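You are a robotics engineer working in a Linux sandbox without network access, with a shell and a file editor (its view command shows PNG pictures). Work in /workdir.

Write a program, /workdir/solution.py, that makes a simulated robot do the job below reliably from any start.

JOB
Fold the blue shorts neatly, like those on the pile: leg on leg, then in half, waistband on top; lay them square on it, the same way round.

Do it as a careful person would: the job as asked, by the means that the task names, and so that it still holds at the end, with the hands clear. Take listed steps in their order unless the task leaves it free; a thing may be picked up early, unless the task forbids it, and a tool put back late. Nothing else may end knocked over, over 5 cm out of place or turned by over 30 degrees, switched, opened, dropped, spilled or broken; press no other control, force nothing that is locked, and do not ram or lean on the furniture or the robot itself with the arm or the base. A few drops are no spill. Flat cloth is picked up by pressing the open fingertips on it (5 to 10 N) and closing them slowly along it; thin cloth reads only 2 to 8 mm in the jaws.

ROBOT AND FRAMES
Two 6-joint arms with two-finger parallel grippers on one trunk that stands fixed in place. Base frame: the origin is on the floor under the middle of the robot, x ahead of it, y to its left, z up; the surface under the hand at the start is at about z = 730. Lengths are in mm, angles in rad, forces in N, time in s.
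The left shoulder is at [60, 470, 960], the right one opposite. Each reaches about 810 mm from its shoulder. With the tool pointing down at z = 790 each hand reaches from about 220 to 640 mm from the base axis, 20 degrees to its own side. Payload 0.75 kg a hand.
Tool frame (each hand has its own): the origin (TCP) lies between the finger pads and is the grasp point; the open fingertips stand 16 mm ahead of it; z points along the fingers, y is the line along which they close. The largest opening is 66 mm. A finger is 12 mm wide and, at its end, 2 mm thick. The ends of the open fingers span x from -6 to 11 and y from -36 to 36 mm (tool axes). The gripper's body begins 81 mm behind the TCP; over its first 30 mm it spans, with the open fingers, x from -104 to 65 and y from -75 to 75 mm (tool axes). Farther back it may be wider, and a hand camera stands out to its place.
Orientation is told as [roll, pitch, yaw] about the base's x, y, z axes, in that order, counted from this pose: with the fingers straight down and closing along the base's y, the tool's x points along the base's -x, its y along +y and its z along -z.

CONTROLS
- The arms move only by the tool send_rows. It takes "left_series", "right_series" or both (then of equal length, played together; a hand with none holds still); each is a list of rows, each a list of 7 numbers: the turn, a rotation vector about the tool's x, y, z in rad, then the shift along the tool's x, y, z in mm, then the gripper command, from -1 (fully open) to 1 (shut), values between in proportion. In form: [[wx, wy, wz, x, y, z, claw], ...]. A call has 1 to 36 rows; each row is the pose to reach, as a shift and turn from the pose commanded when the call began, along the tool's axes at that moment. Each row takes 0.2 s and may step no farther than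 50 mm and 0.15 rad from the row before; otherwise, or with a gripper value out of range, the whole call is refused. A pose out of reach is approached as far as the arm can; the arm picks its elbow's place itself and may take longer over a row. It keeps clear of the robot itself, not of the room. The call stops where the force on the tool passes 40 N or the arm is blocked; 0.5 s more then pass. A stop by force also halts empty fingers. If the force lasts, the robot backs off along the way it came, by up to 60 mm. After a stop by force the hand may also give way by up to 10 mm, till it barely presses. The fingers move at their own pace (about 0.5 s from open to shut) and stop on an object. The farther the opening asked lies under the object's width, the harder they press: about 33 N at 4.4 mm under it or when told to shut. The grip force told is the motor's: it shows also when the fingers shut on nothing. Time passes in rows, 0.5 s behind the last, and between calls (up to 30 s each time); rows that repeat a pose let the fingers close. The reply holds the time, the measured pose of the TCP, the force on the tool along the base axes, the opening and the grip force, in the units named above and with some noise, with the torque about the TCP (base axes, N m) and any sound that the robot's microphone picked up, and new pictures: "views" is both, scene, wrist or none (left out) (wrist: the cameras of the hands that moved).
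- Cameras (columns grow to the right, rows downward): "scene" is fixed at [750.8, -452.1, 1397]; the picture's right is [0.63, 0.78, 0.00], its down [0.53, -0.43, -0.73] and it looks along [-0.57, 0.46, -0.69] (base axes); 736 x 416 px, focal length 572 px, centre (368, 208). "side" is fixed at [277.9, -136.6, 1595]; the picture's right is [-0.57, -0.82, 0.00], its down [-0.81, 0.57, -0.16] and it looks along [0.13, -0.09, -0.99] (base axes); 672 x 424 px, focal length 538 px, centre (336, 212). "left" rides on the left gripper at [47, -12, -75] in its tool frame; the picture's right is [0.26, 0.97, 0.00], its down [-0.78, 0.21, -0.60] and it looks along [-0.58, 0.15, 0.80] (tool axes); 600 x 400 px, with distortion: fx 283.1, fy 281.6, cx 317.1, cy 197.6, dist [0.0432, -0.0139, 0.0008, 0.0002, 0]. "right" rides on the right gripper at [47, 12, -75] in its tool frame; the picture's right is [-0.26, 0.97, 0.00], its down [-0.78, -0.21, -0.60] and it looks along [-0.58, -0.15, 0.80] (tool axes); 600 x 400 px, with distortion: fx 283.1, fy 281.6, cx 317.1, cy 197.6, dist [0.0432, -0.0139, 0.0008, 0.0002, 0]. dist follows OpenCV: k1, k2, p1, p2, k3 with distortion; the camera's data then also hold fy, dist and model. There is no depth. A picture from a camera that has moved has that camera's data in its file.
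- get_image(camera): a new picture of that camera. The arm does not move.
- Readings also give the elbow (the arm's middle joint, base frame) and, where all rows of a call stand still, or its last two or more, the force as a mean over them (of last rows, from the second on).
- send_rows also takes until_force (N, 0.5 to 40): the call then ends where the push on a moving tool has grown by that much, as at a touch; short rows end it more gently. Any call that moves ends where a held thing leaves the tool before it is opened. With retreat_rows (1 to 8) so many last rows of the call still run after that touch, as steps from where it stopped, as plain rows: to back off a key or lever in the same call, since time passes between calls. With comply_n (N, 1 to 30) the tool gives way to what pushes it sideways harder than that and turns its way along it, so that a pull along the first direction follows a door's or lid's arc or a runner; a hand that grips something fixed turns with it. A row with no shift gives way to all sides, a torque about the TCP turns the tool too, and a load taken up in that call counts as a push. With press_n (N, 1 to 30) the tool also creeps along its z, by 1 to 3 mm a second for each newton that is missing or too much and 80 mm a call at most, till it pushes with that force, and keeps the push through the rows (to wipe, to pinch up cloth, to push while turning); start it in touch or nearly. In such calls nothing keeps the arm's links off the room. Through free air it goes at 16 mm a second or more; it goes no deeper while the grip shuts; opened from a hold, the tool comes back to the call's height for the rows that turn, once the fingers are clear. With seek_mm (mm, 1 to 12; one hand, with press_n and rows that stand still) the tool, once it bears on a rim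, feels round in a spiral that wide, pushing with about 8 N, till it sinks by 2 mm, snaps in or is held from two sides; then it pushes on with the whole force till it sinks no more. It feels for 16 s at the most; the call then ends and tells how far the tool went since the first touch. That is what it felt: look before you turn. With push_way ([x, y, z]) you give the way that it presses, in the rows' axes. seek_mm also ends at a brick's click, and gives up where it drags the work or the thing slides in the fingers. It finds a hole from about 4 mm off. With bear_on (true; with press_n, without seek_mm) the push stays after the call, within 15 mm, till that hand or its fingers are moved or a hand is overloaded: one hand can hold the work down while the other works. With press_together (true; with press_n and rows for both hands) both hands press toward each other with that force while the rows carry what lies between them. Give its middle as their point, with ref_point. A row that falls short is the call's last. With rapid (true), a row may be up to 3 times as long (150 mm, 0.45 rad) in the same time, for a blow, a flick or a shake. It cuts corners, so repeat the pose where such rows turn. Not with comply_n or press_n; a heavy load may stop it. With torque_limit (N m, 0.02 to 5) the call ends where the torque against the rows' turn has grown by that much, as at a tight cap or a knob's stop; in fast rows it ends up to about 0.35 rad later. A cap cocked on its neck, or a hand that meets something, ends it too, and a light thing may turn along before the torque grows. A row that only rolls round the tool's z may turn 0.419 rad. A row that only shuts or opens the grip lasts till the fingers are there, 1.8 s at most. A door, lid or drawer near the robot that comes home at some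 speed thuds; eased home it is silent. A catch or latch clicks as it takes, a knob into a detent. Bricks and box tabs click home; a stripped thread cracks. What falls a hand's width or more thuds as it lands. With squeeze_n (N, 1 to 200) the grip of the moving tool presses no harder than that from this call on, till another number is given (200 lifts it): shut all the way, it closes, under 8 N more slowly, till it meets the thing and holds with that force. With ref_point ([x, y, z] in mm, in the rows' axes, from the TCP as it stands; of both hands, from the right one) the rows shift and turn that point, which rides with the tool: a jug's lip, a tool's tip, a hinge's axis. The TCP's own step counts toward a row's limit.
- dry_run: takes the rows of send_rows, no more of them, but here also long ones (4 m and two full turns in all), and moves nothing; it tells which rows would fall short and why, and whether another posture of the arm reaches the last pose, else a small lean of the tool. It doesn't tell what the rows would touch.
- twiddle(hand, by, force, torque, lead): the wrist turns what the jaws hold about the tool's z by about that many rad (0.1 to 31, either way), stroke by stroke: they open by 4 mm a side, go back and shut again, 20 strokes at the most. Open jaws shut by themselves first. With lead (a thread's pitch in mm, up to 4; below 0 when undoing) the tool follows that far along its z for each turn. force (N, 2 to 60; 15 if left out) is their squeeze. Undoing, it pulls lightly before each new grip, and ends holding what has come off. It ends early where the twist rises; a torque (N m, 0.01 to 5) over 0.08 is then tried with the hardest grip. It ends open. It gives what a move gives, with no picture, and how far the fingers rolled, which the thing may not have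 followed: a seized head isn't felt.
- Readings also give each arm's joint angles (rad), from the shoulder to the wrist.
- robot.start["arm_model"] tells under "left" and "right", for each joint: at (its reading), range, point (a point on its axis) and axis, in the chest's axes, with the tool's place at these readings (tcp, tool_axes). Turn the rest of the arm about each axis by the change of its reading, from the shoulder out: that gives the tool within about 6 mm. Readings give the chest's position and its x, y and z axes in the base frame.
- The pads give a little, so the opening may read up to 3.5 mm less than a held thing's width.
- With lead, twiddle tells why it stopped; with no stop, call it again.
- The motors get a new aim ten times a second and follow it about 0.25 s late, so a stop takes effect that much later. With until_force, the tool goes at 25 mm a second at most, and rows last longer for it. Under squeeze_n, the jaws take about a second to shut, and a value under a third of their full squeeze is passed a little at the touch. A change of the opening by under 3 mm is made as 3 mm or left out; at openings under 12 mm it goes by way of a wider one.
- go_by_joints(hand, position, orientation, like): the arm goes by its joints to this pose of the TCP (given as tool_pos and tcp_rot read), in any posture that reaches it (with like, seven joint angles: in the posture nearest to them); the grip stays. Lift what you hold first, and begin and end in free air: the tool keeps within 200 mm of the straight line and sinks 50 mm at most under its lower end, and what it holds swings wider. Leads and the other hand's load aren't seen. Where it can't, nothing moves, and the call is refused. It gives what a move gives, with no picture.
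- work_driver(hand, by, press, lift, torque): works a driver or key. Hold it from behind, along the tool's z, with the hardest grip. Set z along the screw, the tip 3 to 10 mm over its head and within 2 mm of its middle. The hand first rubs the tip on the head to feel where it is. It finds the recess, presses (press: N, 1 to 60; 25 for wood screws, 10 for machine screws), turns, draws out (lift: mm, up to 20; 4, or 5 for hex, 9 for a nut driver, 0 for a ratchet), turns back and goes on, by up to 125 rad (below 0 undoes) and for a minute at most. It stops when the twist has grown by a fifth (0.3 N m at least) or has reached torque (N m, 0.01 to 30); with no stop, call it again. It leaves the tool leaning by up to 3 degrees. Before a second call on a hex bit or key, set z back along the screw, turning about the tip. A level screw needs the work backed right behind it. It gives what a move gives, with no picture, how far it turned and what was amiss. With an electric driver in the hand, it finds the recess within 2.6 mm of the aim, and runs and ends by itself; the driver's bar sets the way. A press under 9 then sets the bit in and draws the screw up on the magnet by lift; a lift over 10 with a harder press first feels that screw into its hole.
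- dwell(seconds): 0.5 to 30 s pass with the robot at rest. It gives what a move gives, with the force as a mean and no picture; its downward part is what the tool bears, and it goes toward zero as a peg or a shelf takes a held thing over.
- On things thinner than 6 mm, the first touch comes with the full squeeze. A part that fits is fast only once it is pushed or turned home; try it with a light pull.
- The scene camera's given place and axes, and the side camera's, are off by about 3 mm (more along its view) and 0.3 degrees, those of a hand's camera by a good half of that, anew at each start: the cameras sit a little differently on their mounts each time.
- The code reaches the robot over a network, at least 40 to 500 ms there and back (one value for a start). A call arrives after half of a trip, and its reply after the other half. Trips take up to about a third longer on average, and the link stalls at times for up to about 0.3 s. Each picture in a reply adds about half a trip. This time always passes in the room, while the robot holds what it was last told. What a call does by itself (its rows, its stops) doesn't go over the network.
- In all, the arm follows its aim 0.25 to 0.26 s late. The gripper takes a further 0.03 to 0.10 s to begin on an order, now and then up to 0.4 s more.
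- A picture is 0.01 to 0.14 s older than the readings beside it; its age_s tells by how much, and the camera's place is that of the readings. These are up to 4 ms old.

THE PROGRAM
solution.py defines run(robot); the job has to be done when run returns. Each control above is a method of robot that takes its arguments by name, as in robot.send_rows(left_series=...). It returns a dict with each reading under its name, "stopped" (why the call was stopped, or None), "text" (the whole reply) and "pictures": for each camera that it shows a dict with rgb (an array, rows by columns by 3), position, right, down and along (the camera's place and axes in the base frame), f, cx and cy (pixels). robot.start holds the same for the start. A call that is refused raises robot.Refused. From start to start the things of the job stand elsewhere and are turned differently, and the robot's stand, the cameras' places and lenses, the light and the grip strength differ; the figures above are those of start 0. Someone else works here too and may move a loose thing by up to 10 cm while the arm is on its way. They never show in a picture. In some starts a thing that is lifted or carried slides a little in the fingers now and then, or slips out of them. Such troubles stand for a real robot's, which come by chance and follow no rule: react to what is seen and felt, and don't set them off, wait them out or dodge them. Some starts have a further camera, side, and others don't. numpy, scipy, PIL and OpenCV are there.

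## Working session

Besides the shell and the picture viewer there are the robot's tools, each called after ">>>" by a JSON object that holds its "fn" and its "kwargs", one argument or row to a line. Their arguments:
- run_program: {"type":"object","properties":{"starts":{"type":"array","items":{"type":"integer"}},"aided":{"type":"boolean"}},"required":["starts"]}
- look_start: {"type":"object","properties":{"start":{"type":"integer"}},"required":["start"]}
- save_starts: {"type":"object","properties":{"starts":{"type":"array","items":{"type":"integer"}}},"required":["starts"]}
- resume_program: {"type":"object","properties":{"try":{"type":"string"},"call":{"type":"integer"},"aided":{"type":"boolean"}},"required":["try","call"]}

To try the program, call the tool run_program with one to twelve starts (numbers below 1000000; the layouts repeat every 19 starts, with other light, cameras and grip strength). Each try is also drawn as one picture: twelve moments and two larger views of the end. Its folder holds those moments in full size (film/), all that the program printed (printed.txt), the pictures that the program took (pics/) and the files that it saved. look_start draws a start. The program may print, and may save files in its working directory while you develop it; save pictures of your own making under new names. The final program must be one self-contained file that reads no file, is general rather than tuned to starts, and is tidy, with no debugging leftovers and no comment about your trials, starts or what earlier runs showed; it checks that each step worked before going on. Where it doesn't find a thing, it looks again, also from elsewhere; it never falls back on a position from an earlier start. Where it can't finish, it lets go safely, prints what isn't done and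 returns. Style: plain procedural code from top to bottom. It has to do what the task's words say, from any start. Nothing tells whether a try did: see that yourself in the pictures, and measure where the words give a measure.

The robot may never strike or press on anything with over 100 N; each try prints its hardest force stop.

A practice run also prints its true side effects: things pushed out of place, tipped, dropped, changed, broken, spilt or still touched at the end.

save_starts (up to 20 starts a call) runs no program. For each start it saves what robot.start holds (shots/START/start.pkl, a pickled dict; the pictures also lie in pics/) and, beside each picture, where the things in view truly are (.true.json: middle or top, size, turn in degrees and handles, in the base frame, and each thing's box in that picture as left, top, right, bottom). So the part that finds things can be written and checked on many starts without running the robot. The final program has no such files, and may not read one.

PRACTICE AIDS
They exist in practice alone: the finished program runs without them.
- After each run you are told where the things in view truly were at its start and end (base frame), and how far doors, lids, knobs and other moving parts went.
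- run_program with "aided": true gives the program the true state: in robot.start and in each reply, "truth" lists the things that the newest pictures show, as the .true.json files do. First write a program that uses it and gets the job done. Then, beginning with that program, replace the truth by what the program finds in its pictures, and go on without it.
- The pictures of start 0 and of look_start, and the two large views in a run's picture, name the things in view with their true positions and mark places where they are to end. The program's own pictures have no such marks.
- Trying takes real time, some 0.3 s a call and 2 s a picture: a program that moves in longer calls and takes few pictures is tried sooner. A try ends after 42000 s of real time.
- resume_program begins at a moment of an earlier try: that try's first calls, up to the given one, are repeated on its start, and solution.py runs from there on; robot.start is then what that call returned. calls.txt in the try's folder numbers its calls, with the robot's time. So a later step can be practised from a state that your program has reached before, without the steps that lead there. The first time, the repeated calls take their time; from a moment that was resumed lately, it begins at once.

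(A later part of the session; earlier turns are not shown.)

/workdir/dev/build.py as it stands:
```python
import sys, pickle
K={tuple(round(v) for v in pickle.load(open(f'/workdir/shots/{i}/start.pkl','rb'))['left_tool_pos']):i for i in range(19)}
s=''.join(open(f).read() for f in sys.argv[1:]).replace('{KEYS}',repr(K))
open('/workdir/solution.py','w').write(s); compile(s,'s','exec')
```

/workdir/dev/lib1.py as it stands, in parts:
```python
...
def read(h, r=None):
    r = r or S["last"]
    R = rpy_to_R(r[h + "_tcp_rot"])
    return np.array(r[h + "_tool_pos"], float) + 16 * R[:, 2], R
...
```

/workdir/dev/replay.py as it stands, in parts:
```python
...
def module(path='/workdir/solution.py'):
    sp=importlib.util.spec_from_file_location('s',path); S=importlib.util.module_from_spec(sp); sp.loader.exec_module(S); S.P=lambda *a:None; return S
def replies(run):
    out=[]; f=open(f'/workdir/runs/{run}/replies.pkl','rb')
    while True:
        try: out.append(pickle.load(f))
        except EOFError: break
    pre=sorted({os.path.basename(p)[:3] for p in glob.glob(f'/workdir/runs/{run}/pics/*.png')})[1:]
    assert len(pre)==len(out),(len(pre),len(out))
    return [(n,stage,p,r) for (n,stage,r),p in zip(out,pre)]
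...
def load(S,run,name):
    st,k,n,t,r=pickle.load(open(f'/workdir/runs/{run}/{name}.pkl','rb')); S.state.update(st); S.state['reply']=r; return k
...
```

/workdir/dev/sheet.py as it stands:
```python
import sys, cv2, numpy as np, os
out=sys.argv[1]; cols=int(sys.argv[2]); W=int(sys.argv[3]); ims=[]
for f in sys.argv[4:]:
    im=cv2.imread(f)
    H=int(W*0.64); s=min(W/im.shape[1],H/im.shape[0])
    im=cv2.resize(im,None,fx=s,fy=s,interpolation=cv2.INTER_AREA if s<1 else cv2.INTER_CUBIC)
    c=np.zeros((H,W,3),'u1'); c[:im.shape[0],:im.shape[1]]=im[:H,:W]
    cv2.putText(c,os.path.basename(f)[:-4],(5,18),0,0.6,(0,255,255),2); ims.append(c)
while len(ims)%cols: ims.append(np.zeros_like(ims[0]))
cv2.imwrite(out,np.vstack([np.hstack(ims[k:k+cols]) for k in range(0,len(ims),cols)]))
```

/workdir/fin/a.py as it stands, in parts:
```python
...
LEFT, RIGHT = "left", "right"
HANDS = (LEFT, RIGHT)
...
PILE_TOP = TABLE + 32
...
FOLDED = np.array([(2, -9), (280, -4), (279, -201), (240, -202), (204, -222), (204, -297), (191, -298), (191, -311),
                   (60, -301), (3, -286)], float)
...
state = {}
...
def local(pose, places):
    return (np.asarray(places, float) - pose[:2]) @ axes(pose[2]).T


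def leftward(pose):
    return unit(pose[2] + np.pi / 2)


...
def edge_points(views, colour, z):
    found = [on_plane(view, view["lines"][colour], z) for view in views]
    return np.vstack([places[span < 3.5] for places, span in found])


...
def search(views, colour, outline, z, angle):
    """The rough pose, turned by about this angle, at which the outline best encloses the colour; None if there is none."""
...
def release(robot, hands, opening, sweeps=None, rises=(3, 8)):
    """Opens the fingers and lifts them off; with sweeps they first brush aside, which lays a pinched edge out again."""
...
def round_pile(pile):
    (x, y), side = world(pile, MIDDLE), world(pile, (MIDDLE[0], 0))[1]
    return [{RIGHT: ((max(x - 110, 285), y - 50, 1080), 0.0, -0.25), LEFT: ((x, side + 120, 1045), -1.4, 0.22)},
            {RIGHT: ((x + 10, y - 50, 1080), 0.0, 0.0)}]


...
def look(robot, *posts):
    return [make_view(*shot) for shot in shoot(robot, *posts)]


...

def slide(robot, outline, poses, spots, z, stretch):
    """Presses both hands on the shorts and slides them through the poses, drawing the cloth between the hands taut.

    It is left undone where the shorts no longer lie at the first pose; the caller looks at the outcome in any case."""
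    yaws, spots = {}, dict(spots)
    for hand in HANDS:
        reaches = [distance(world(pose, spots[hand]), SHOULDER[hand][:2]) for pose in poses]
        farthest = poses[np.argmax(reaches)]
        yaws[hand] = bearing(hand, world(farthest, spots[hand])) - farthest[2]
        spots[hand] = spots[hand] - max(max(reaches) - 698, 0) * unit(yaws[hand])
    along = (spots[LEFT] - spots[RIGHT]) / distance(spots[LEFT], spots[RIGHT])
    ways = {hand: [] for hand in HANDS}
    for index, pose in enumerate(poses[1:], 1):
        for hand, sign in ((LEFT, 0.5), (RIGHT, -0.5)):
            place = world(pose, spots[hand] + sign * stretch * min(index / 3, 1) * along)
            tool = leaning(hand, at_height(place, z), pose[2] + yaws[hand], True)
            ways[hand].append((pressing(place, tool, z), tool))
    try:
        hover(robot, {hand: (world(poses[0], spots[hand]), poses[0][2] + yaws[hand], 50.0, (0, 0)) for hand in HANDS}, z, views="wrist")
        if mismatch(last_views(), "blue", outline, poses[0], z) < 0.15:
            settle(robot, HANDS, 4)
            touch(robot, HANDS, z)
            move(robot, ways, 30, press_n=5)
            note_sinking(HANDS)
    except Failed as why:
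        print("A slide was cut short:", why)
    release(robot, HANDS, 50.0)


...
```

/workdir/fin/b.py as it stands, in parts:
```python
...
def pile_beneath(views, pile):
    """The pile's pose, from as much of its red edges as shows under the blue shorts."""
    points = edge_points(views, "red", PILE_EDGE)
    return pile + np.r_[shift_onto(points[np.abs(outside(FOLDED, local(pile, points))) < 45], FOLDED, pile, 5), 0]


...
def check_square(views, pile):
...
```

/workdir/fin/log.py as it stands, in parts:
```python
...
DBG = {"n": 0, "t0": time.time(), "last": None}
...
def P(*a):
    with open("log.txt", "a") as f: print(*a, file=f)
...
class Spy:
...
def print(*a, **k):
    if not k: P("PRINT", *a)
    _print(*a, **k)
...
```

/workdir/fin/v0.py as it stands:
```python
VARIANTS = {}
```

View /workdir/pics/s.png

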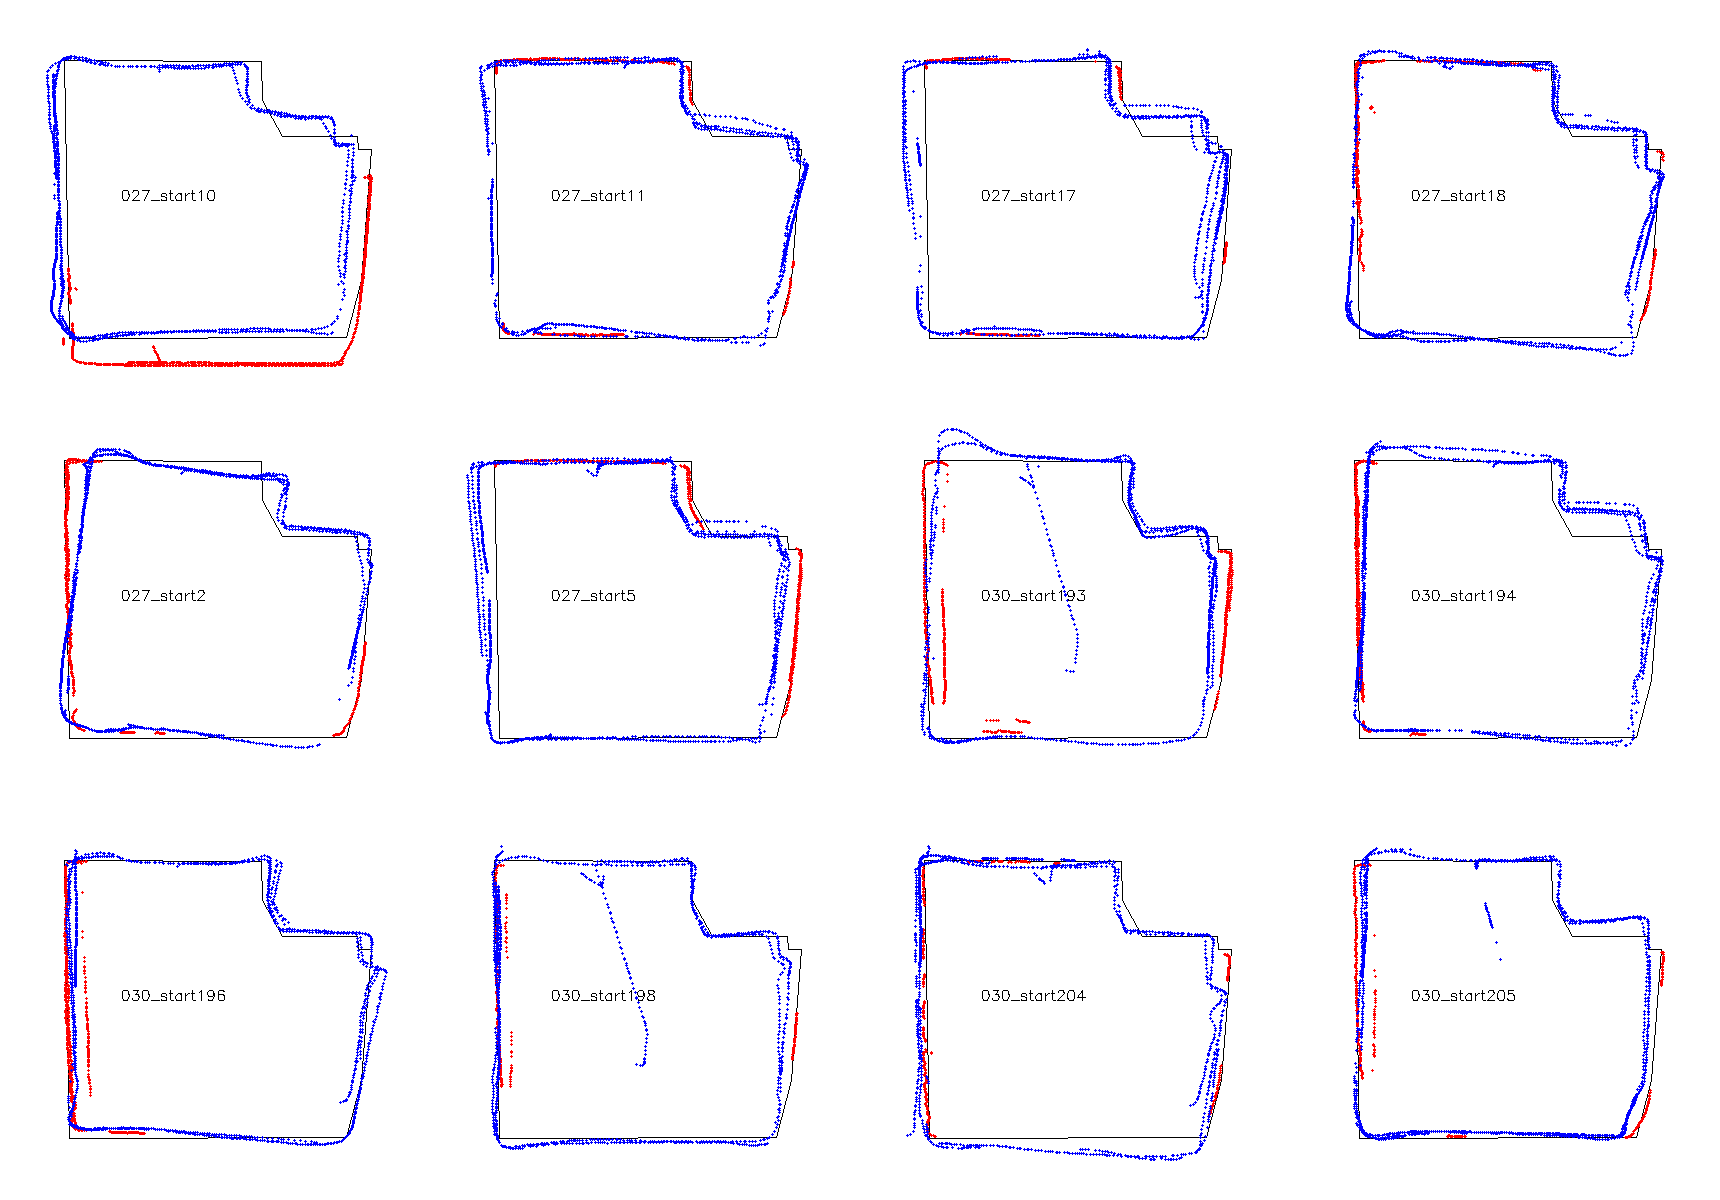

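```bash
cd /workdir && cat > dev/t_box.py <<'E'
import sys; sys.path.insert(0,'/workdir/dev'); import replay as R, numpy as np, glob, os
for r in sys.argv[1:]:
  for d in sorted(glob.glob(f'/workdir/runs/{r}_start*')):
    run=os.path.basename(d); T={}
    for n,stage,p,x in R.replies(run):
        if stage in('laid','measured'):
            for t in x.get('truth') or []: T[t['name']]=t
    if 'folded red shorts' not in T: print(run,'-'); continue
    red,b=T['folded red shorts'],T['blue shorts']; a=np.radians(red['yaw']+90); A=np.array([[np.cos(a),np.sin(a)],[-np.sin(a),np.cos(a)]])
    L=lambda p:((np.array(p)[...,:2]-red['centre'][:2])@A.T)
    C,O,N=L(b['corners']),L(b['own_corners']),L(b['neck']); P=np.vstack([C,O,N])
    lo,hi=P.min(0),P.max(0)
    print(run.ljust(13),'size',(hi-lo).round(),'over near %3.0f far %3.0f left %3.0f right %3.0f'%(-139-lo[0],hi[0]-139,hi[1]-158.5,-158.5-lo[1]),'nearL',C[3].round(),'nearR',C[0].round(),'neck',N.round(),'hem',O[:2].round().tolist(),'waist',O[2:].round().tolist(),'top',b['top_z'],'mid',L(b['centre']).round())
E
python dev/t_box.py 025 026 027 030
```

```text
025_start1    size [284. 312.] over near  11 far  -4 left -13 right   8 nearL [-143.  132.] nearR [-150. -141.] neck [131. 145.] hem [[5.0, -167.0], [52.0, -163.0]] waist [[127.0, -43.0], [135.0, -47.0]] top 796.0 mid [-26.  10.]
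025_start12   size [292. 275.] over near  20 far  -6 left -36 right  -6 nearL [128. 120.] nearR [-159.   98.] neck [126. 122.] hem [[24.0, -153.0], [64.0, -151.0]] waist [[111.0, -68.0], [133.0, -63.0]] top 786.0 mid [-24.  -1.]
025_start13   size [286. 332.] over near   8 far  -1 left   6 right   9 nearL [-121.  155.] nearR [-147. -121.] neck [133. 165.] hem [[9.0, -167.0], [53.0, -160.0]] waist [[132.0, -26.0], [138.0, -26.0]] top 794.0 mid [-15.  23.]
025_start16   size [281. 311.] over near   4 far  -1 left   6 right -12 nearL [133. 164.] nearR [-143.  149.] neck [133. 164.] hem [[29.0, -147.0], [58.0, -137.0]] waist [[136.0, -22.0], [138.0, -30.0]] top 799.0 mid [-21.  27.]
025_start7    size [264. 316.] over near -15 far   1 left -13 right  13 nearL [-124.  145.] nearR [-121. -135.] neck [135. 130.] hem [[42.0, -159.0], [51.0, -171.0]] waist [[140.0, -59.0], [131.0, -43.0]] top 797.0 mid [-10.  11.]
025_start9    size [319. 371.] over near  -1 far  41 left  86 right -31 nearL [114. 231.] nearR [-124.  163.] neck [129. 160.] hem [[59.0, -127.0], [25.0, 244.0]] waist [[180.0, 56.0], [135.0, -35.0]] top 815.0 mid [10. 82.]
026_start0    size [297. 295.] over near   3 far  15 left  -6 right -16 nearL [-122.  153.] nearR [-142. -101.] neck [154. 142.] hem [[40.0, -142.0], [68.0, -142.0]] waist [[132.0, -46.0], [129.0, -51.0]] top 796.0 mid [-10.  28.]
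026_start12   size [281. 306.] over near   5 far  -2 left  -0 right -11 nearL [117. 158.] nearR [-139.  142.] neck [117. 158.] hem [[18.0, -148.0], [72.0, -148.0]] waist [[119.0, -32.0], [137.0, -30.0]] top 804.0 mid [-20.  20.]
026_start2    size [276. 283.] over near   2 far  -4 left -17 right -16 nearL [125. 141.] nearR [-141.  134.] neck [121. 136.] hem [[55.0, -142.0], [81.0, -141.0]] waist [[91.0, -52.0], [135.0, -37.0]] top 801.0 mid [-19.  18.]
026_start5    size [267. 327.] over near  -2 far  -9 left   6 right   4 nearL [-129.  143.] nearR [-137. -123.] neck [108. 165.] hem [[30.0, -161.0], [49.0, -162.0]] waist [[100.0, -21.0], [130.0, -28.0]] top 811.0 mid [-21.  24.]
026_start7    size [295. 324.] over near   9 far   9 left  11 right  -4 nearL [-117.  169.] nearR [-148. -101.] neck [148. 153.] hem [[15.0, -155.0], [39.0, -147.0]] waist [[130.0, -30.0], [126.0, -41.0]] top 795.0 mid [-17.  34.]
026_start9    size [278. 306.] over near  12 far -12 left  13 right -25 nearL [120. 172.] nearR [-142.  164.] neck [120. 172.] hem [[12.0, -131.0], [50.0, -134.0]] waist [[126.0, -13.0], [127.0, -18.0]] top 795.0 mid [-26.  41.]
027_start10   size [280. 300.] over near -28 far  30 left   8 right -24 nearL [165. 166.] nearR [-111.  147.] neck [165. 166.] hem [[87.0, -134.0], [111.0, -115.0]] waist [[154.0, -20.0], [169.0, -25.0]] top 795.0 mid [17. 34.]
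027_start11   size [267. 323.] over near  -9 far  -1 left   9 right  -2 nearL [132. 167.] nearR [-125.  151.] neck [132. 167.] hem [[40.0, -156.0], [62.0, -151.0]] waist [[136.0, -19.0], [138.0, -26.0]] top 795.0 mid [-12.  27.]
027_start17   size [278. 319.] over near  -4 far   3 left  12 right -10 nearL [134. 170.] nearR [-129.  159.] neck [134. 170.] hem [[48.0, -148.0], [84.0, -129.0]] waist [[130.0, -17.0], [142.0, -26.0]] top 792.0 mid [-12.  32.]
027_start18   size [279. 314.] over near  -1 far   2 left   4 right  -7 nearL [-124.  163.] nearR [-138. -116.] neck [141. 152.] hem [[30.0, -151.0], [70.0, -137.0]] waist [[124.0, -41.0], [131.0, -37.0]] top 795.0 mid [-18.  27.]
027_start2    size [288. 307.] over near   6 far   4 left  -2 right  -7 nearL [-123.  156.] nearR [-145.  -98.] neck [143. 129.] hem [[41.0, -142.0], [64.0, -151.0]] waist [[117.0, -67.0], [116.0, -50.0]] top 799.0 mid [-17.  19.]
027_start5    size [276. 314.] over near   1 far  -3 left  19 right -22 nearL [133. 177.] nearR [-140.  160.] neck [135. 174.] hem [[49.0, -136.0], [65.0, -130.0]] waist [[131.0, -9.0], [136.0, -22.0]] top 791.0 mid [-17.  36.]
030_start193  size [287. 288.] over near  -4 far  13 left  -5 right -24 nearL [-132.  154.] nearR [-135. -114.] neck [152. 142.] hem [[47.0, -134.0], [74.0, -128.0]] waist [[141.0, -46.0], [137.0, -50.0]] top 796.0 mid [-13.  23.]
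030_start194  size [288. 310.] over near   3 far   7 left  -0 right  -7 nearL [146. 141.] nearR [-117.  158.] neck [146. 141.] hem [[44.0, -152.0], [87.0, -139.0]] waist [[141.0, -49.0], [134.0, -47.0]] top 791.0 mid [-7. 18.]
030_start196  size [271. 317.] over near  -7 far   1 left  -8 right   8 nearL [-124.  151.] nearR [-132. -132.] neck [138. 149.] hem [[36.0, -166.0], [69.0, -153.0]] waist [[140.0, -41.0], [135.0, -41.0]] top 793.0 mid [-13.  16.]
030_start198  size [284. 294.] over near   3 far   2 left  -4 right -18 nearL [141. 154.] nearR [-139.  154.] neck [141. 154.] hem [[41.0, -140.0], [65.0, -129.0]] waist [[138.0, -35.0], [135.0, -39.0]] top 794.0 mid [-19.  25.]
030_start204  size [288. 310.] over near  12 far  -2 left   1 right  -8 nearL [-140.  149.] nearR [-151. -122.] neck [137. 159.] hem [[13.0, -151.0], [65.0, -138.0]] waist [[136.0, -31.0], [134.0, -32.0]] top 798.0 mid [-20.  26.]
030_start205  size [281. 285.] over near  -4 far   7 left -12 right -20 nearL [-135.  145.] nearR [-135. -111.] neck [146. 147.] hem [[62.0, -133.0], [82.0, -138.0]] waist [[137.0, -48.0], [138.0, -42.0]] top 791.0 mid [-10.  23.]
```

```bash
cd /workdir && cat > dev/t_stage.py <<'E'
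import sys,re,pickle; sys.path.insert(0,'/workdir/dev'); import replay as R, numpy as np, glob, os
S=R.module(); rows=[]
for r in sys.argv[1:]:
  for d in sorted(glob.glob(f'/workdir/runs/{r}_start*')):
    run=os.path.basename(d)
    if run in('025_start9','025_start12'): continue
    held=pickle.load(open(d+'/held.pkl','rb'))[1]; pile=pickle.load(open(d+'/laid.pkl','rb'))[1]['pile']; H=held['halved']
    L=open(d+'/log.txt').read().split('\n'); i0=[i for i,l in enumerate(L) if l.startswith('KEEP held')][0]; i1=[i for i,l in enumerate(L) if l.startswith('KEEP laid')][0]
    def T(l):
        m=re.search(r'T blue shorts (\[\[.*\]\]) neck \[(.*)\] top',l); return np.array(eval(m[1])+[[int(v) for v in m[2].split()]],float) if m else None
    before=[T(l) for l in L[:[i for i,l in enumerate(L) if l.startswith('KEEP fetched')][0]] if T(l) is not None][-1]; b=S.local(H,before[:,:2])
    st=[T(l) for l in L[i0:i1] if T(l) is not None]
    out=[]
    for t in (st[1],st[2],st[3],st[-2],st[-1]):
        q=S.local(pile,t[:,:2]); out.append((q[4,1],q[:2,1].min()))
    hang=st[1]; sp=held['spots']
    print(run.ljust(13),'flat hem',b[:2].round().tolist(),'neck',b[4].round(),'| du %4.1f nL %3.0f nR %4.0f'%(sp['right'][0]-sp['left'][0],sp['left'][1],sp['right'][1]),'| hang z hem',hang[:2,2],'waist',hang[2:4,2],'neck',hang[4,2],'|',' '.join('%3.0f/%4.0f'%o for o in out),'| w',[int(a-b) for a,b in out])
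E
python dev/t_stage.py 025 026 027 030
```

```text
025_start1    flat hem [[-3.0, -319.0], [-4.0, -315.0]] neck [461.  -1.] | du  4.1 nL -52 nR -242 | hang z hem [877. 832.] waist [774. 781.] neck 809.0 |   6/-329   3/-324  -2/-323 -16/-330 -15/-324 | w [335, 327, 321, 313, 309]
025_start13   flat hem [[4.0, -322.0], [6.0, -316.0]] neck [475.  -6.] | du  8.2 nL -38 nR -235 | hang z hem [859. 829.] waist [777. 785.] neck 796.0 |  -1/-311  18/-316   5/-322  -3/-324  -1/-324 | w [309, 333, 326, 321, 323]
025_start16   flat hem [[2.0, -314.0], [5.0, -312.0]] neck [466.   5.] | du  6.9 nL -46 nR -233 | hang z hem [845. 822.] waist [775. 788.] neck 814.0 |  19/-299  13/-305   1/-307   2/-308   3/-307 | w [317, 318, 308, 310, 310]
025_start7    flat hem [[3.0, -311.0], [6.0, -324.0]] neck [476.  -4.] | du  6.8 nL -39 nR -243 | hang z hem [850. 843.] waist [780. 782.] neck 778.0 | -42/-312 -30/-319 -32/-329 -34/-338 -33/-336 | w [270, 288, 297, 303, 302]
026_start0    flat hem [[-4.0, -307.0], [-1.0, -315.0]] neck [471.  -8.] | du 10.9 nL -50 nR -238 | hang z hem [836. 809.] waist [778. 796.] neck 795.0 | -11/-306  -4/-298  -7/-300 -16/-304 -15/-299 | w [295, 293, 293, 288, 284]
026_start12   flat hem [[3.0, -311.0], [4.0, -320.0]] neck [466.  -5.] | du 14.8 nL -52 nR -237 | hang z hem [864. 820.] waist [770. 781.] neck 788.0 |   2/-300  -1/-304   1/-308  -4/-310  -3/-310 | w [302, 302, 308, 305, 306]
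026_start2    flat hem [[-3.0, -314.0], [-3.0, -315.0]] neck [459.  -3.] | du  8.4 nL -47 nR -248 | hang z hem [826. 812.] waist [781. 782.] neck 786.0 | -20/-300 -22/-295 -22/-301 -24/-301 -24/-301 | w [280, 273, 279, 277, 277]
026_start5    flat hem [[-1.0, -323.0], [5.0, -319.0]] neck [464.  -2.] | du  5.5 nL -49 nR -239 | hang z hem [831. 820.] waist [763. 781.] neck 802.0 |  12/-314  10/-315  11/-320   3/-324   4/-323 | w [325, 324, 330, 327, 327]
026_start7    flat hem [[3.0, -319.0], [9.0, -317.0]] neck [476.  -6.] | du 10.6 nL -46 nR -235 | hang z hem [848. 829.] waist [770. 788.] neck 788.0 | -16/-331   1/-321  -2/-323 -17/-325 -12/-320 | w [314, 322, 320, 308, 307]
026_start9    flat hem [[0.0, -310.0], [-2.0, -315.0]] neck [465.  -1.] | du 10.6 nL -42 nR -230 | hang z hem [851. 818.] waist [779. 788.] neck 813.0 |  26/-295  11/-293  15/-297   7/-301   9/-296 | w [320, 303, 311, 307, 305]
027_start10   flat hem [[-2.0, -310.0], [5.0, -308.0]] neck [466.   7.] | du 14.4 nL -41 nR -228 | hang z hem [852. 835.] waist [797. 802.] neck 801.0 |  -7/-307  23/-293  10/-295   5/-295   5/-295 | w [300, 315, 304, 300, 300]
027_start11   flat hem [[-1.0, -322.0], [-1.0, -312.0]] neck [466.   2.] | du 15.5 nL -41 nR -232 | hang z hem [851. 835.] waist [783. 791.] neck 804.0 |   1/-319  24/-302  16/-312   6/-316   7/-316 | w [319, 325, 328, 321, 322]
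027_start17   flat hem [[2.0, -319.0], [0.0, -312.0]] neck [467.   4.] | du  8.5 nL -40 nR -235 | hang z hem [864. 824.] waist [784. 791.] neck 791.0 |  -7/-304  18/-290   8/-303  11/-306  13/-306 | w [297, 308, 310, 317, 318]
027_start18   flat hem [[3.0, -318.0], [-0.0, -319.0]] neck [468.  -8.] | du 13.0 nL -54 nR -241 | hang z hem [872. 827.] waist [792. 803.] neck 790.0 | -20/-323  -4/-317 -15/-317 -11/-317 -11/-315 | w [302, 313, 301, 306, 303]
027_start2    flat hem [[-17.0, -307.0], [-12.0, -320.0]] neck [461. -17.] | du  8.6 nL -56 nR -233 | hang z hem [869. 851.] waist [815. 820.] neck 802.0 | -30/-326 -11/-301 -31/-308 -32/-313 -31/-311 | w [296, 289, 277, 280, 280]
027_start5    flat hem [[-3.0, -312.0], [4.0, -313.0]] neck [461.   5.] | du  9.6 nL -47 nR -231 | hang z hem [845. 832.] waist [778. 791.] neck 807.0 |  13/-304  37/-292  23/-295  13/-298  14/-298 | w [317, 328, 317, 310, 311]
030_start193  flat hem [[1.0, -318.0], [5.0, -316.0]] neck [469.  -8.] | du 11.3 nL -53 nR -239 | hang z hem [860. 837.] waist [786. 805.] neck 783.0 | -20/-323  -2/-307 -19/-296 -21/-298 -21/-297 | w [302, 304, 276, 276, 275]
030_start194  flat hem [[-4.0, -318.0], [5.0, -317.0]] neck [471.  -5.] | du  7.4 nL -46 nR -238 | hang z hem [852. 808.] waist [777. 786.] neck 784.0 | -17/-308   7/-301 -15/-309 -18/-311 -18/-311 | w [290, 307, 293, 292, 292]
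030_start196  flat hem [[-4.0, -319.0], [1.0, -313.0]] neck [465.   1.] | du 11.5 nL -40 nR -231 | hang z hem [854. 832.] waist [784. 797.] neck 800.0 | -16/-327   3/-320 -13/-325 -14/-327 -13/-328 | w [311, 323, 312, 312, 314]
030_start198  flat hem [[2.0, -317.0], [4.0, -319.0]] neck [472.  -2.] | du 16.2 nL -41 nR -234 | hang z hem [856. 833.] waist [787. 803.] neck 797.0 | -12/-325  16/-305  -9/-301  -9/-303  -8/-303 | w [313, 320, 292, 294, 295]
030_start204  flat hem [[-12.0, -324.0], [-8.0, -324.0]] neck [465. -19.] | du 11.8 nL -58 nR -238 | hang z hem [893. 844.] waist [785. 799.] neck 813.0 |   3/-318  11/-315   1/-309  -4/-313  -2/-310 | w [321, 326, 309, 309, 307]
030_start205  flat hem [[-4.0, -309.0], [-2.0, -315.0]] neck [470.  -8.] | du  7.6 nL -49 nR -243 | hang z hem [844. 829.] waist [788. 792.] neck 790.0 | -23/-325  10/-289 -16/-299 -16/-302 -15/-300 | w [301, 299, 282, 285, 284]
```

```bash
cd /workdir && python - <<'E'
a=open('fin/a.py').read()
def rep(s,x,y):
    assert s.count(x)==1,(s.count(x),x); return s.replace(x,y)
a=rep(a,"def slide(robot, outline, poses, spots, z, stretch):","def slide(robot, outline, poses, spots, z, stretch, opening=50.0):")
a=rep(a,"poses[0][2] + yaws[hand], 50.0, (0, 0)) for hand in HANDS}, z, views=\"wrist\")","poses[0][2] + yaws[hand], opening, (0, 0)) for hand in HANDS}, z,\n              views=\"wrist\")")
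a=rep(a,'''        print("A slide was cut short:", why)
    release(robot, HANDS, 50.0)''','''        print("A slide was cut short:", why)
    release(robot, HANDS, opening)''')
open('fin/a.py','w').write(a)
E
cat > fin/res.py <<'E'


# ======== resume wrapper ========
import json, fcntl, os
whole_run = run
def run(robot):
    if robot.start["t"] < 5: return whole_run(robot)
    with open("/workdir/fin/queue.json", "r+") as f:
        fcntl.flock(f, fcntl.LOCK_EX); q = json.load(f); v = q.pop(0); f.seek(0); f.truncate(); json.dump(q, f)
    P("VARIANT", v); src = "/workdir/runs/" + v.pop("src"); code = v.pop("code"); stage = v.pop("stage"); globals().update(v)
    st, k, n, t, r = pickle.load(open(f"{src}/{stage}.pkl", "rb")); state.update(st); state["reply"] = robot.start
    env = dict(globals()); env.update(pickle.load(open(src + "/fetched.pkl", "rb"))[1]); env.update(k); env["robot"] = Spy(robot)
    try:
        exec(open("/workdir/fin/" + code).read(), env)
    except Failed as why:
        print("FAILED", why)
E
cat > fin/x1.py <<'E'
shift = np.r_[(GO[0] - GO[1]) / 2 * leftward(pile), 0]
slide(robot, FOLDED, [pile + shift * s for s in (0, 1 / 3, 2 / 3, 1, 1)], {LEFT: np.array(SL), RIGHT: np.array(SR)}, PILE_TOP + 10, GO[0] + GO[1], 20.0)
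DBG["stage"] = "laid"
views = look(robot, *round_pile(pile)); pile = pile_beneath(views, pile); check_square(views, pile)
E
cat > fin/queue.json <<'E'
[{"src":"030_start193","stage":"measured","code":"x1.py","GO":[14,22],"SL":[205,-55],"SR":[168,-266]}]
E
grep "KEEP measured" runs/030_start193/log.txt runs/030_start205/log.txt; python dev/build.py fin/a.py fin/b.py fin/log.py fin/v0.py fin/res.py
python - <<'E'
import sys; sys.path.insert(0,'/workdir/dev'); import replay as R, numpy as np, glob, os
S=R.module()
for d in sorted(glob.glob('/workdir/runs/02[67]_start*')+glob.glob('/workdir/runs/030_start*')):
    run=os.path.basename(d); pile=R.load(S,run,'laid')['pile']; it=[i for i in R.replies(run) if i[1]=='laid']
    V=[v for v in R.views(S,run,it) if v['camera']!='side']; t=[t for t in it[1][3]['truth'] if t['name']=='blue shorts'][0]
    q=S.local(pile,np.array(t['own_corners']+t['corners']+[t['neck']])[:,:2]); out=[]
    for W in (V,[v for v in V if v['camera']!='scene']):
        u,n=S.local(pile,S.edge_points(W,'blue',S.PACKET_EDGE)).T
        r=n[(u>110)&(u<230)&(n<-265)&(n>-360)]; l=n[(u>10)&(u<275)&(np.abs(n)<50)]
        out+=[np.percentile(l,85)-q[:,1].max(),np.percentile(r,10)-q[:,1].min()]
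    print(run,'truth %.0f %.0f'%(q[:,1].max(),q[:,1].min()),np.round(out),len(l),len(r))
E
```

```text
runs/030_start193/log.txt:KEEP measured after call 79
runs/030_start205/log.txt:KEEP measured after call 78
026_start0 truth -5 -299 [ 9. -0.  3. -0.] 120 183
026_start12 truth -3 -310 [-1. -0. -1. -0.] 242 128
026_start2 truth -19 -301 [ 9. -1.  9. -1.] 176 175
026_start5 truth 4 -323 [-1.  5. -5.  5.] 116 172
026_start7 truth 5 -320 [2. 7. 2. 7.] 283 108
026_start9 truth 9 -296 [6. 2. 5. 2.] 297 99
027_start10 truth 5 -295 [2. 3. 3. 3.] 299 112
027_start11 truth 7 -316 [-2.  2. -3.  1.] 163 182
027_start17 truth 13 -306 [ 4.  0.  4. -0.] 161 203
027_start18 truth 0 -315 [1. 6. 2. 6.] 195 189
027_start2 truth -5 -311 [2. 3. 3. 3.] 282 132
027_start5 truth 17 -298 [-2.  3. -3.  2.] 303 107
030_start193 truth -8 -297 [4. 2. 4. 4.] 91 166
030_start194 truth -2 -311 [-6.  2. -6.  3.] 324 137
030_start196 truth -9 -328 [ 0.  8. -1.  7.] 305 126
030_start198 truth -8 -303 [3. 4. 4. 4.] 242 98
030_start204 truth -2 -310 [6. 8. 6. 8.] 209 100
030_start205 truth -15 -300 [8. 1. 6. 1.] 225 132
```

>>> {"fn": "resume_program", "kwargs": {
  "try": "030_start193",
  "call": 79,
  "aided": true
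}}

```text
start 193: the program ran to its end; ended at 177 s after 10 calls; force stops 0; side effects: wash pile was pushed out of place; picture: runs/031_start193/film.png
truly, at the start (base frame, mm): blue shorts middle [428.0, -60.0, 733.0], its own corners (two of the hem, then the upper outer ends) [[190.0, 257.0, 736.0], [190.0, -377.0, 736.0], [670.0, -258.0, 737.0], [669.0, 135.0, 740.0]], the middle of its top edge [670.0, -60.0, 732.0], 100% lying open; folded red shorts middle [404.0, -567.0, 754.0], turned -91.0 degrees; folded grey shorts middle [396.0, -566.0, 738.0], turned -94.0 degrees
truly, at the end (base frame, mm): blue shorts middle [394.0, -199.0, 771.0], its own corners (two of the hem, then the upper outer ends) [[465.0, -355.0, 764.0], [491.0, -345.0, 771.0], [551.0, -255.0, 766.0], [550.0, -250.0, 781.0]], the middle of its top edge [547.0, -63.0, 773.0], 31% lying open; folded red shorts middle [408.0, -222.0, 754.0], turned -85.0 degrees; folded grey shorts middle [401.0, -229.0, 738.0], turned -88.0 degrees
```

```bash
cd /workdir; d=$(ls -d runs/*_start193 | tail -1); cut -c1-220 $d/log.txt; ls $d/pics | grep png
```

```text
VARIANT {'src': '030_start193', 'stage': 'measured', 'code': 'x1.py', 'GO': [14, 22], 'SL': [205, -55], 'SR': [168, -266]}
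[1] hover<slide<<module> t=164.2 real=1435 | l [455 -97 791] d=[-4  1 -4] tilt=35 roll=0.3 Fz=1.3 w=20.2/0 | r [ 445 -322  799] d=[-2  2  4] tilt=0 roll=0.5 Fz=2.8 w=20.2/0
      T blue shorts [[466, -353, 764], [491, -344, 765], [551, -257, 765], [547, -262, 781]] neck [548 -70 780] top 796.0
      T folded red  [408.0, -222.0, 754.0] 5.0
      T folded grey [401.0, -229.0, 738.0] 2.0
mismatch blue 0.002 slide
[2] settle<slide<<module> t=166.1 real=1469 | l [ 456 -100  794] d=[-3 -2 -1] tilt=35 roll=0.3 Fz=1.1 w=20.2/0
      T blue shorts [[466, -353, 764], [491, -344, 765], [551, -257, 765], [547, -261, 781]] neck [548 -70 779] top 796.0
[3] touch<slide<<module> t=168.0 real=1519 | l [ 461 -105  772] d=[ 2 -7  7] tilt=36 roll=0.3 Fz=6.3 w=20.0/0 | r [ 446 -323  769] d=[-2  2 -9] tilt=1 roll=0.5 Fz=2.9 w=20.2/0
      T blue shorts [[465, -354, 764], [491, -344, 766], [551, -258, 763], [549, -264, 777]] neck [547 -71 780] top 795.0
[4] touch<slide<<module> t=169.2 real=1568 | r [ 446 -322  766] d=[ -1   2 -12] tilt=0 roll=0.5 Fz=6.6 w=20.2/0
      T blue shorts [[466, -354, 763], [490, -344, 764], [551, -258, 763], [549, -264, 776]] neck [547 -71 780] top 795.0
[5] slide<<module> t=170.7 real=1639 | l [460 -97 772] d=[ -1 -12   5] tilt=33 roll=-0.1 Fz=5.7 w=20.2/0 | r [ 446 -333  765] d=[ -1  14 -13] tilt=1 roll=1.1 Fz=10.4 w=20.2/0
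      T blue shorts [[467, -355, 763], [492, -348, 765], [551, -257, 766], [548, -258, 782]] neck [547 -67 778] top 797.0
[6] release<slide<<module> t=172.4 real=1699 | l [457 -86 812] d=[ -3  -2 -28] tilt=29 roll=-0.0 Fz=-3.6 w=20.2/0 | r [ 436 -346  830] d=[-11   0 -15] tilt=3 roll=0.9 Fz=-3.7 w=20.2/0
      T blue shorts [[465, -355, 764], [491, -345, 771], [551, -255, 766], [550, -250, 781]] neck [547 -63 773] top 797.0
[7] shoot<look<<module> t=174.8 real=1713 | l [ 409   49 1034] d=[ -1  -9 -11] tilt=10 roll=4.3 Fz=-5.1 w=65.4/0 | r [ 296 -267 1071] d=[-5  3 -9] tilt=17 roll=-9.8 Fz=-3.3 w=65.9/0
[8] shoot<look<<module> t=176.6 real=1719 | r [ 412 -271 1081] d=[-9 -1  1] tilt=2 roll=-0.0 Fz=-3.4 w=65.9/0
BENEATH [-0.3  0.8  0. ]
OVER [('near', 7), ('near', 5), ('far', 10), ('far', -3), ('left', 3), ('left', -2), ('right', -15), ('right', -14)]
SEEN PACKET [259.3 -71.3   4.4] corners [[183.0, -299.0], [210.0, -291.0], [277.0, -206.0], [276.0, -200.0]]
NECK [[287. -14.]]
KEEP measured after call 10
102_side.png
103_left.png
103_right.png
110_left.png
110_right.png
111_right.png
113_scene.png
114_side.png
```

```bash
cd /workdir; python dev/sheet.py pics/s.png 2 700 runs/031_start193/pics/103_right.png runs/031_start193/pics/111_right.png runs/031_start193/pics/103_left.png runs/031_start193/pics/114_side.png
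```

```text
(no output)
```

View /workdir/pics/s.png

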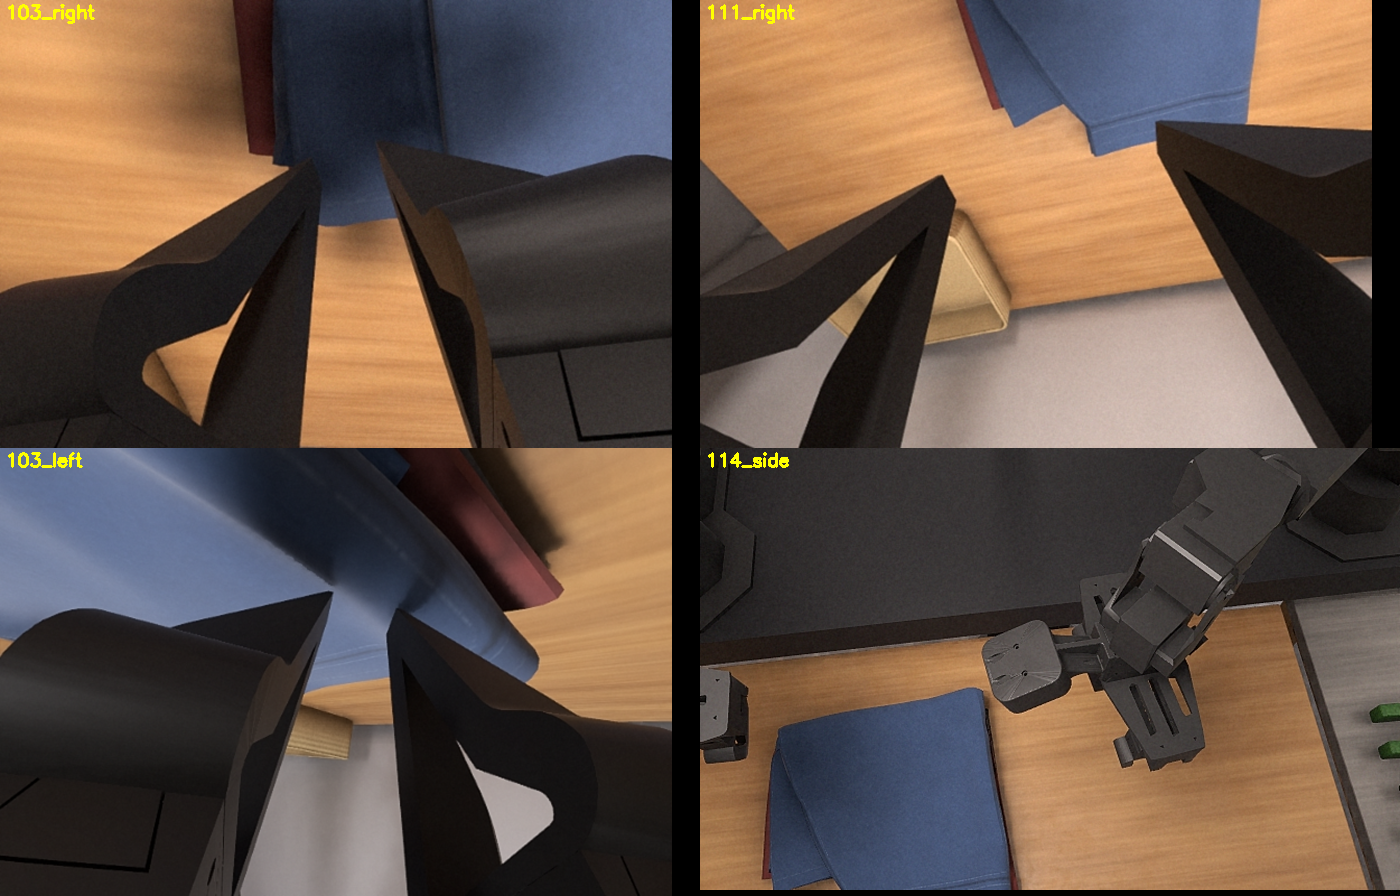

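```bash
cd /workdir && cat > fin/queue.json <<'E'
[{"src":"030_start193","stage":"measured","code":"x1.py","GO":[28,44],"SL":[205,-55],"SR":[168,-264]},
 {"src":"030_start193","stage":"measured","code":"x1.py","GO":[40,40],"SL":[150,-55],"SR":[180,-262]}]
E
```

```text
(no output)
```

>>> {"fn": "resume_program", "kwargs": {
  "try": "030_start193",
  "call": 79,
  "aided": true
}}

```text
start 193: the program ran to its end; ended at 177 s after 10 calls; force stops 0; side effects: wash pile was pushed out of place; picture: runs/032_start193/film.png
truly, at the start (base frame, mm): blue shorts middle [428.0, -60.0, 733.0], its own corners (two of the hem, then the upper outer ends) [[190.0, 257.0, 736.0], [190.0, -377.0, 736.0], [670.0, -258.0, 737.0], [669.0, 135.0, 740.0]], the middle of its top edge [670.0, -60.0, 732.0], 100% lying open; folded red shorts middle [404.0, -567.0, 754.0], turned -91.0 degrees; folded grey shorts middle [396.0, -566.0, 738.0], turned -94.0 degrees
truly, at the end (base frame, mm): blue shorts middle [397.0, -198.0, 771.0], its own corners (two of the hem, then the upper outer ends) [[464.0, -359.0, 763.0], [487.0, -357.0, 763.0], [553.0, -244.0, 766.0], [554.0, -238.0, 781.0]], the middle of its top edge [545.0, -54.0, 770.0], 31% lying open; folded red shorts middle [408.0, -222.0, 754.0], turned -85.0 degrees; folded grey shorts middle [401.0, -229.0, 738.0], turned -88.0 degrees
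```

>>> {"fn": "resume_program", "kwargs": {
  "try": "030_start193",
  "call": 79,
  "aided": true
}}

```text
start 193: the program ran to its end; ended at 177 s after 10 calls; force stops 0; side effects: wash pile was pushed out of place; picture: runs/033_start193/film.png
truly, at the start (base frame, mm): blue shorts middle [428.0, -60.0, 733.0], its own corners (two of the hem, then the upper outer ends) [[190.0, 257.0, 736.0], [190.0, -377.0, 736.0], [670.0, -258.0, 737.0], [669.0, 135.0, 740.0]], the middle of its top edge [670.0, -60.0, 732.0], 100% lying open; folded red shorts middle [404.0, -567.0, 754.0], turned -91.0 degrees; folded grey shorts middle [396.0, -566.0, 738.0], turned -94.0 degrees
truly, at the end (base frame, mm): blue shorts middle [393.0, -189.0, 771.0], its own corners (two of the hem, then the upper outer ends) [[464.0, -355.0, 764.0], [493.0, -347.0, 767.0], [548.0, -232.0, 767.0], [546.0, -222.0, 782.0]], the middle of its top edge [538.0, -41.0, 771.0], 31% lying open; folded red shorts middle [408.0, -222.0, 754.0], turned -85.0 degrees; folded grey shorts middle [401.0, -229.0, 738.0], turned -88.0 degrees
```

```bash
cd /workdir; for d in runs/03[23]_start193; do cut -c1-220 $d/log.txt | grep -v "^\[[178]\]"; done; python dev/sheet.py pics/s.png 2 700 $(ls runs/032_start193/pics/*_right.png | tail -2) $(ls runs/033_start193/pics/*_right.png | tail -2) $(ls runs/032_start193/pics/*_side.png | tail -1) $(ls runs/033_start193/pics/*_side.png | tail -1)
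```

```text
VARIANT {'src': '030_start193', 'stage': 'measured', 'code': 'x1.py', 'GO': [28, 44], 'SL': [205, -55], 'SR': [168, -264]}
      T blue shorts [[466, -353, 764], [491, -344, 765], [551, -257, 765], [547, -262, 781]] neck [548 -70 780] top 796.0
      T folded red  [408.0, -222.0, 754.0] 5.0
      T folded grey [401.0, -229.0, 738.0] 2.0
mismatch blue 0.011 slide
[2] settle<slide<<module> t=166.0 real=110 | l [454 -97 794] d=[-4 -1 -1] tilt=34 roll=0.1 Fz=1.0 w=20.2/0
      T blue shorts [[466, -353, 764], [491, -344, 765], [551, -257, 765], [547, -261, 781]] neck [548 -70 779] top 796.0
[3] touch<slide<<module> t=167.8 real=180 | l [ 458 -103  772] d=[ 1 -7  7] tilt=35 roll=-0.0 Fz=7.5 w=20.0/0 | r [ 446 -320  770] d=[-1  2 -8] tilt=1 roll=0.4 Fz=3.2 w=20.2/0
      T blue shorts [[466, -353, 764], [491, -344, 766], [551, -257, 764], [549, -264, 777]] neck [546 -71 781] top 795.0
[4] touch<slide<<module> t=169.1 real=238 | r [ 446 -320  766] d=[ -2   2 -12] tilt=1 roll=0.5 Fz=6.6 w=20.2/0
      T blue shorts [[466, -354, 763], [491, -344, 767], [551, -257, 764], [549, -264, 777]] neck [546 -71 781] top 795.0
[5] slide<<module> t=171.1 real=280 | l [457 -81 770] d=[ -3 -14   2] tilt=28 roll=-0.7 Fz=4.8 w=20.2/1 | r [ 445 -350  764] d=[ -2  17 -14] tilt=1 roll=1.2 Fz=9.2 w=19.8/5
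      T blue shorts [[466, -357, 763], [489, -352, 768], [552, -247, 766], [550, -245, 782]] neck [546 -58 775] top 802.0
[6] release<slide<<module> t=172.7 real=326 | l [455 -70 815] d=[ -4  -3 -26] tilt=25 roll=-0.4 Fz=-3.8 w=20.2/0 | r [ 435 -365  830] d=[-11   2 -14] tilt=3 roll=1.0 Fz=-3.9 w=18.2/0
      T blue shorts [[464, -359, 763], [487, -357, 763], [553, -244, 766], [554, -238, 781]] neck [545 -54 770] top 801.0
BENEATH [-2.4 -0.4  0. ]
OVER [('near', 4), ('near', -2), ('far', 9), ('far', 3), ('left', 5), ('left', 6), ('right', -5), ('right', -4)]
SEEN PACKET [257.2 -72.5   4.4] corners [[184.0, -302.0], [207.0, -301.0], [282.0, -194.0], [283.0, -188.0]]
NECK [[288.  -4.]]
KEEP measured after call 10
VARIANT {'src': '030_start193', 'stage': 'measured', 'code': 'x1.py', 'GO': [40, 40], 'SL': [150, -55], 'SR': [180, -262]}
      T blue shorts [[466, -353, 764], [491, -344, 765], [551, -257, 765], [547, -262, 781]] neck [548 -70 780] top 796.0
      T folded red  [408.0, -222.0, 754.0] 5.0
      T folded grey [401.0, -229.0, 738.0] 2.0
mismatch blue 0.02 slide
[2] settle<slide<<module> t=165.8 real=49 | l [ 411 -117  793] d=[-2 -1 -2] tilt=32 roll=0.2 Fz=0.9 w=20.2/0 | r [ 460 -319  796] d=[1 0 1] tilt=0 roll=0.3 Fz=3.9 w=20.2/0
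[3] touch<slide<<module> t=167.7 real=100 | l [ 414 -123  774] d=[ 1 -7  7] tilt=33 roll=0.0 Fz=8.8 w=20.2/0 | r [ 460 -319  767] d=[  1   0 -11] tilt=0 roll=0.2 Fz=4.3 w=20.2/0
      T blue shorts [[466, -354, 763], [491, -344, 765], [551, -258, 763], [549, -264, 777]] neck [548 -71 780] top 795.0
[4] touch<slide<<module> t=168.9 real=144 | r [ 460 -320  765] d=[  1   0 -13] tilt=0 roll=0.2 Fz=7.1 w=20.2/0
      T blue shorts [[466, -354, 763], [491, -344, 764], [551, -258, 763], [549, -264, 777]] neck [548 -71 780] top 795.0
[5] slide<<module> t=170.9 real=230 | l [403 -88 770] d=[ -2 -12   0] tilt=21 roll=-0.6 Fz=5.8 w=20.2/0 | r [ 469 -347  764] d=[  2  12 -14] tilt=1 roll=0.9 Fz=11.5 w=21.4/4
      T blue shorts [[466, -355, 763], [493, -348, 762], [548, -233, 768], [544, -226, 782]] neck [538 -43 775] top 805.0
[6] release<slide<<module> t=172.5 real=290 | l [399 -76 818] d=[ -5   0 -25] tilt=17 roll=-0.6 Fz=-3.7 w=20.2/0 | r [ 460 -359  828] d=[ -8  -1 -16] tilt=2 roll=0.8 Fz=-3.7 w=20.3/0
      T blue shorts [[464, -355, 764], [493, -347, 767], [548, -232, 767], [546, -222, 782]] neck [538 -41 771] top 802.0
BENEATH [-6.1  1.6  0. ]
OVER [('near', 3), ('near', -9), ('far', 3), ('far', -4), ('left', 10), ('left', 17), ('right', -15), ('right', -13)]
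SEEN PACKET [253.5 -70.4   4.4] corners [[188.0, -300.0], [218.0, -294.0], [281.0, -184.0], [280.0, -173.0]]
NECK [[286.   8.]]
KEEP measured after call 10
```

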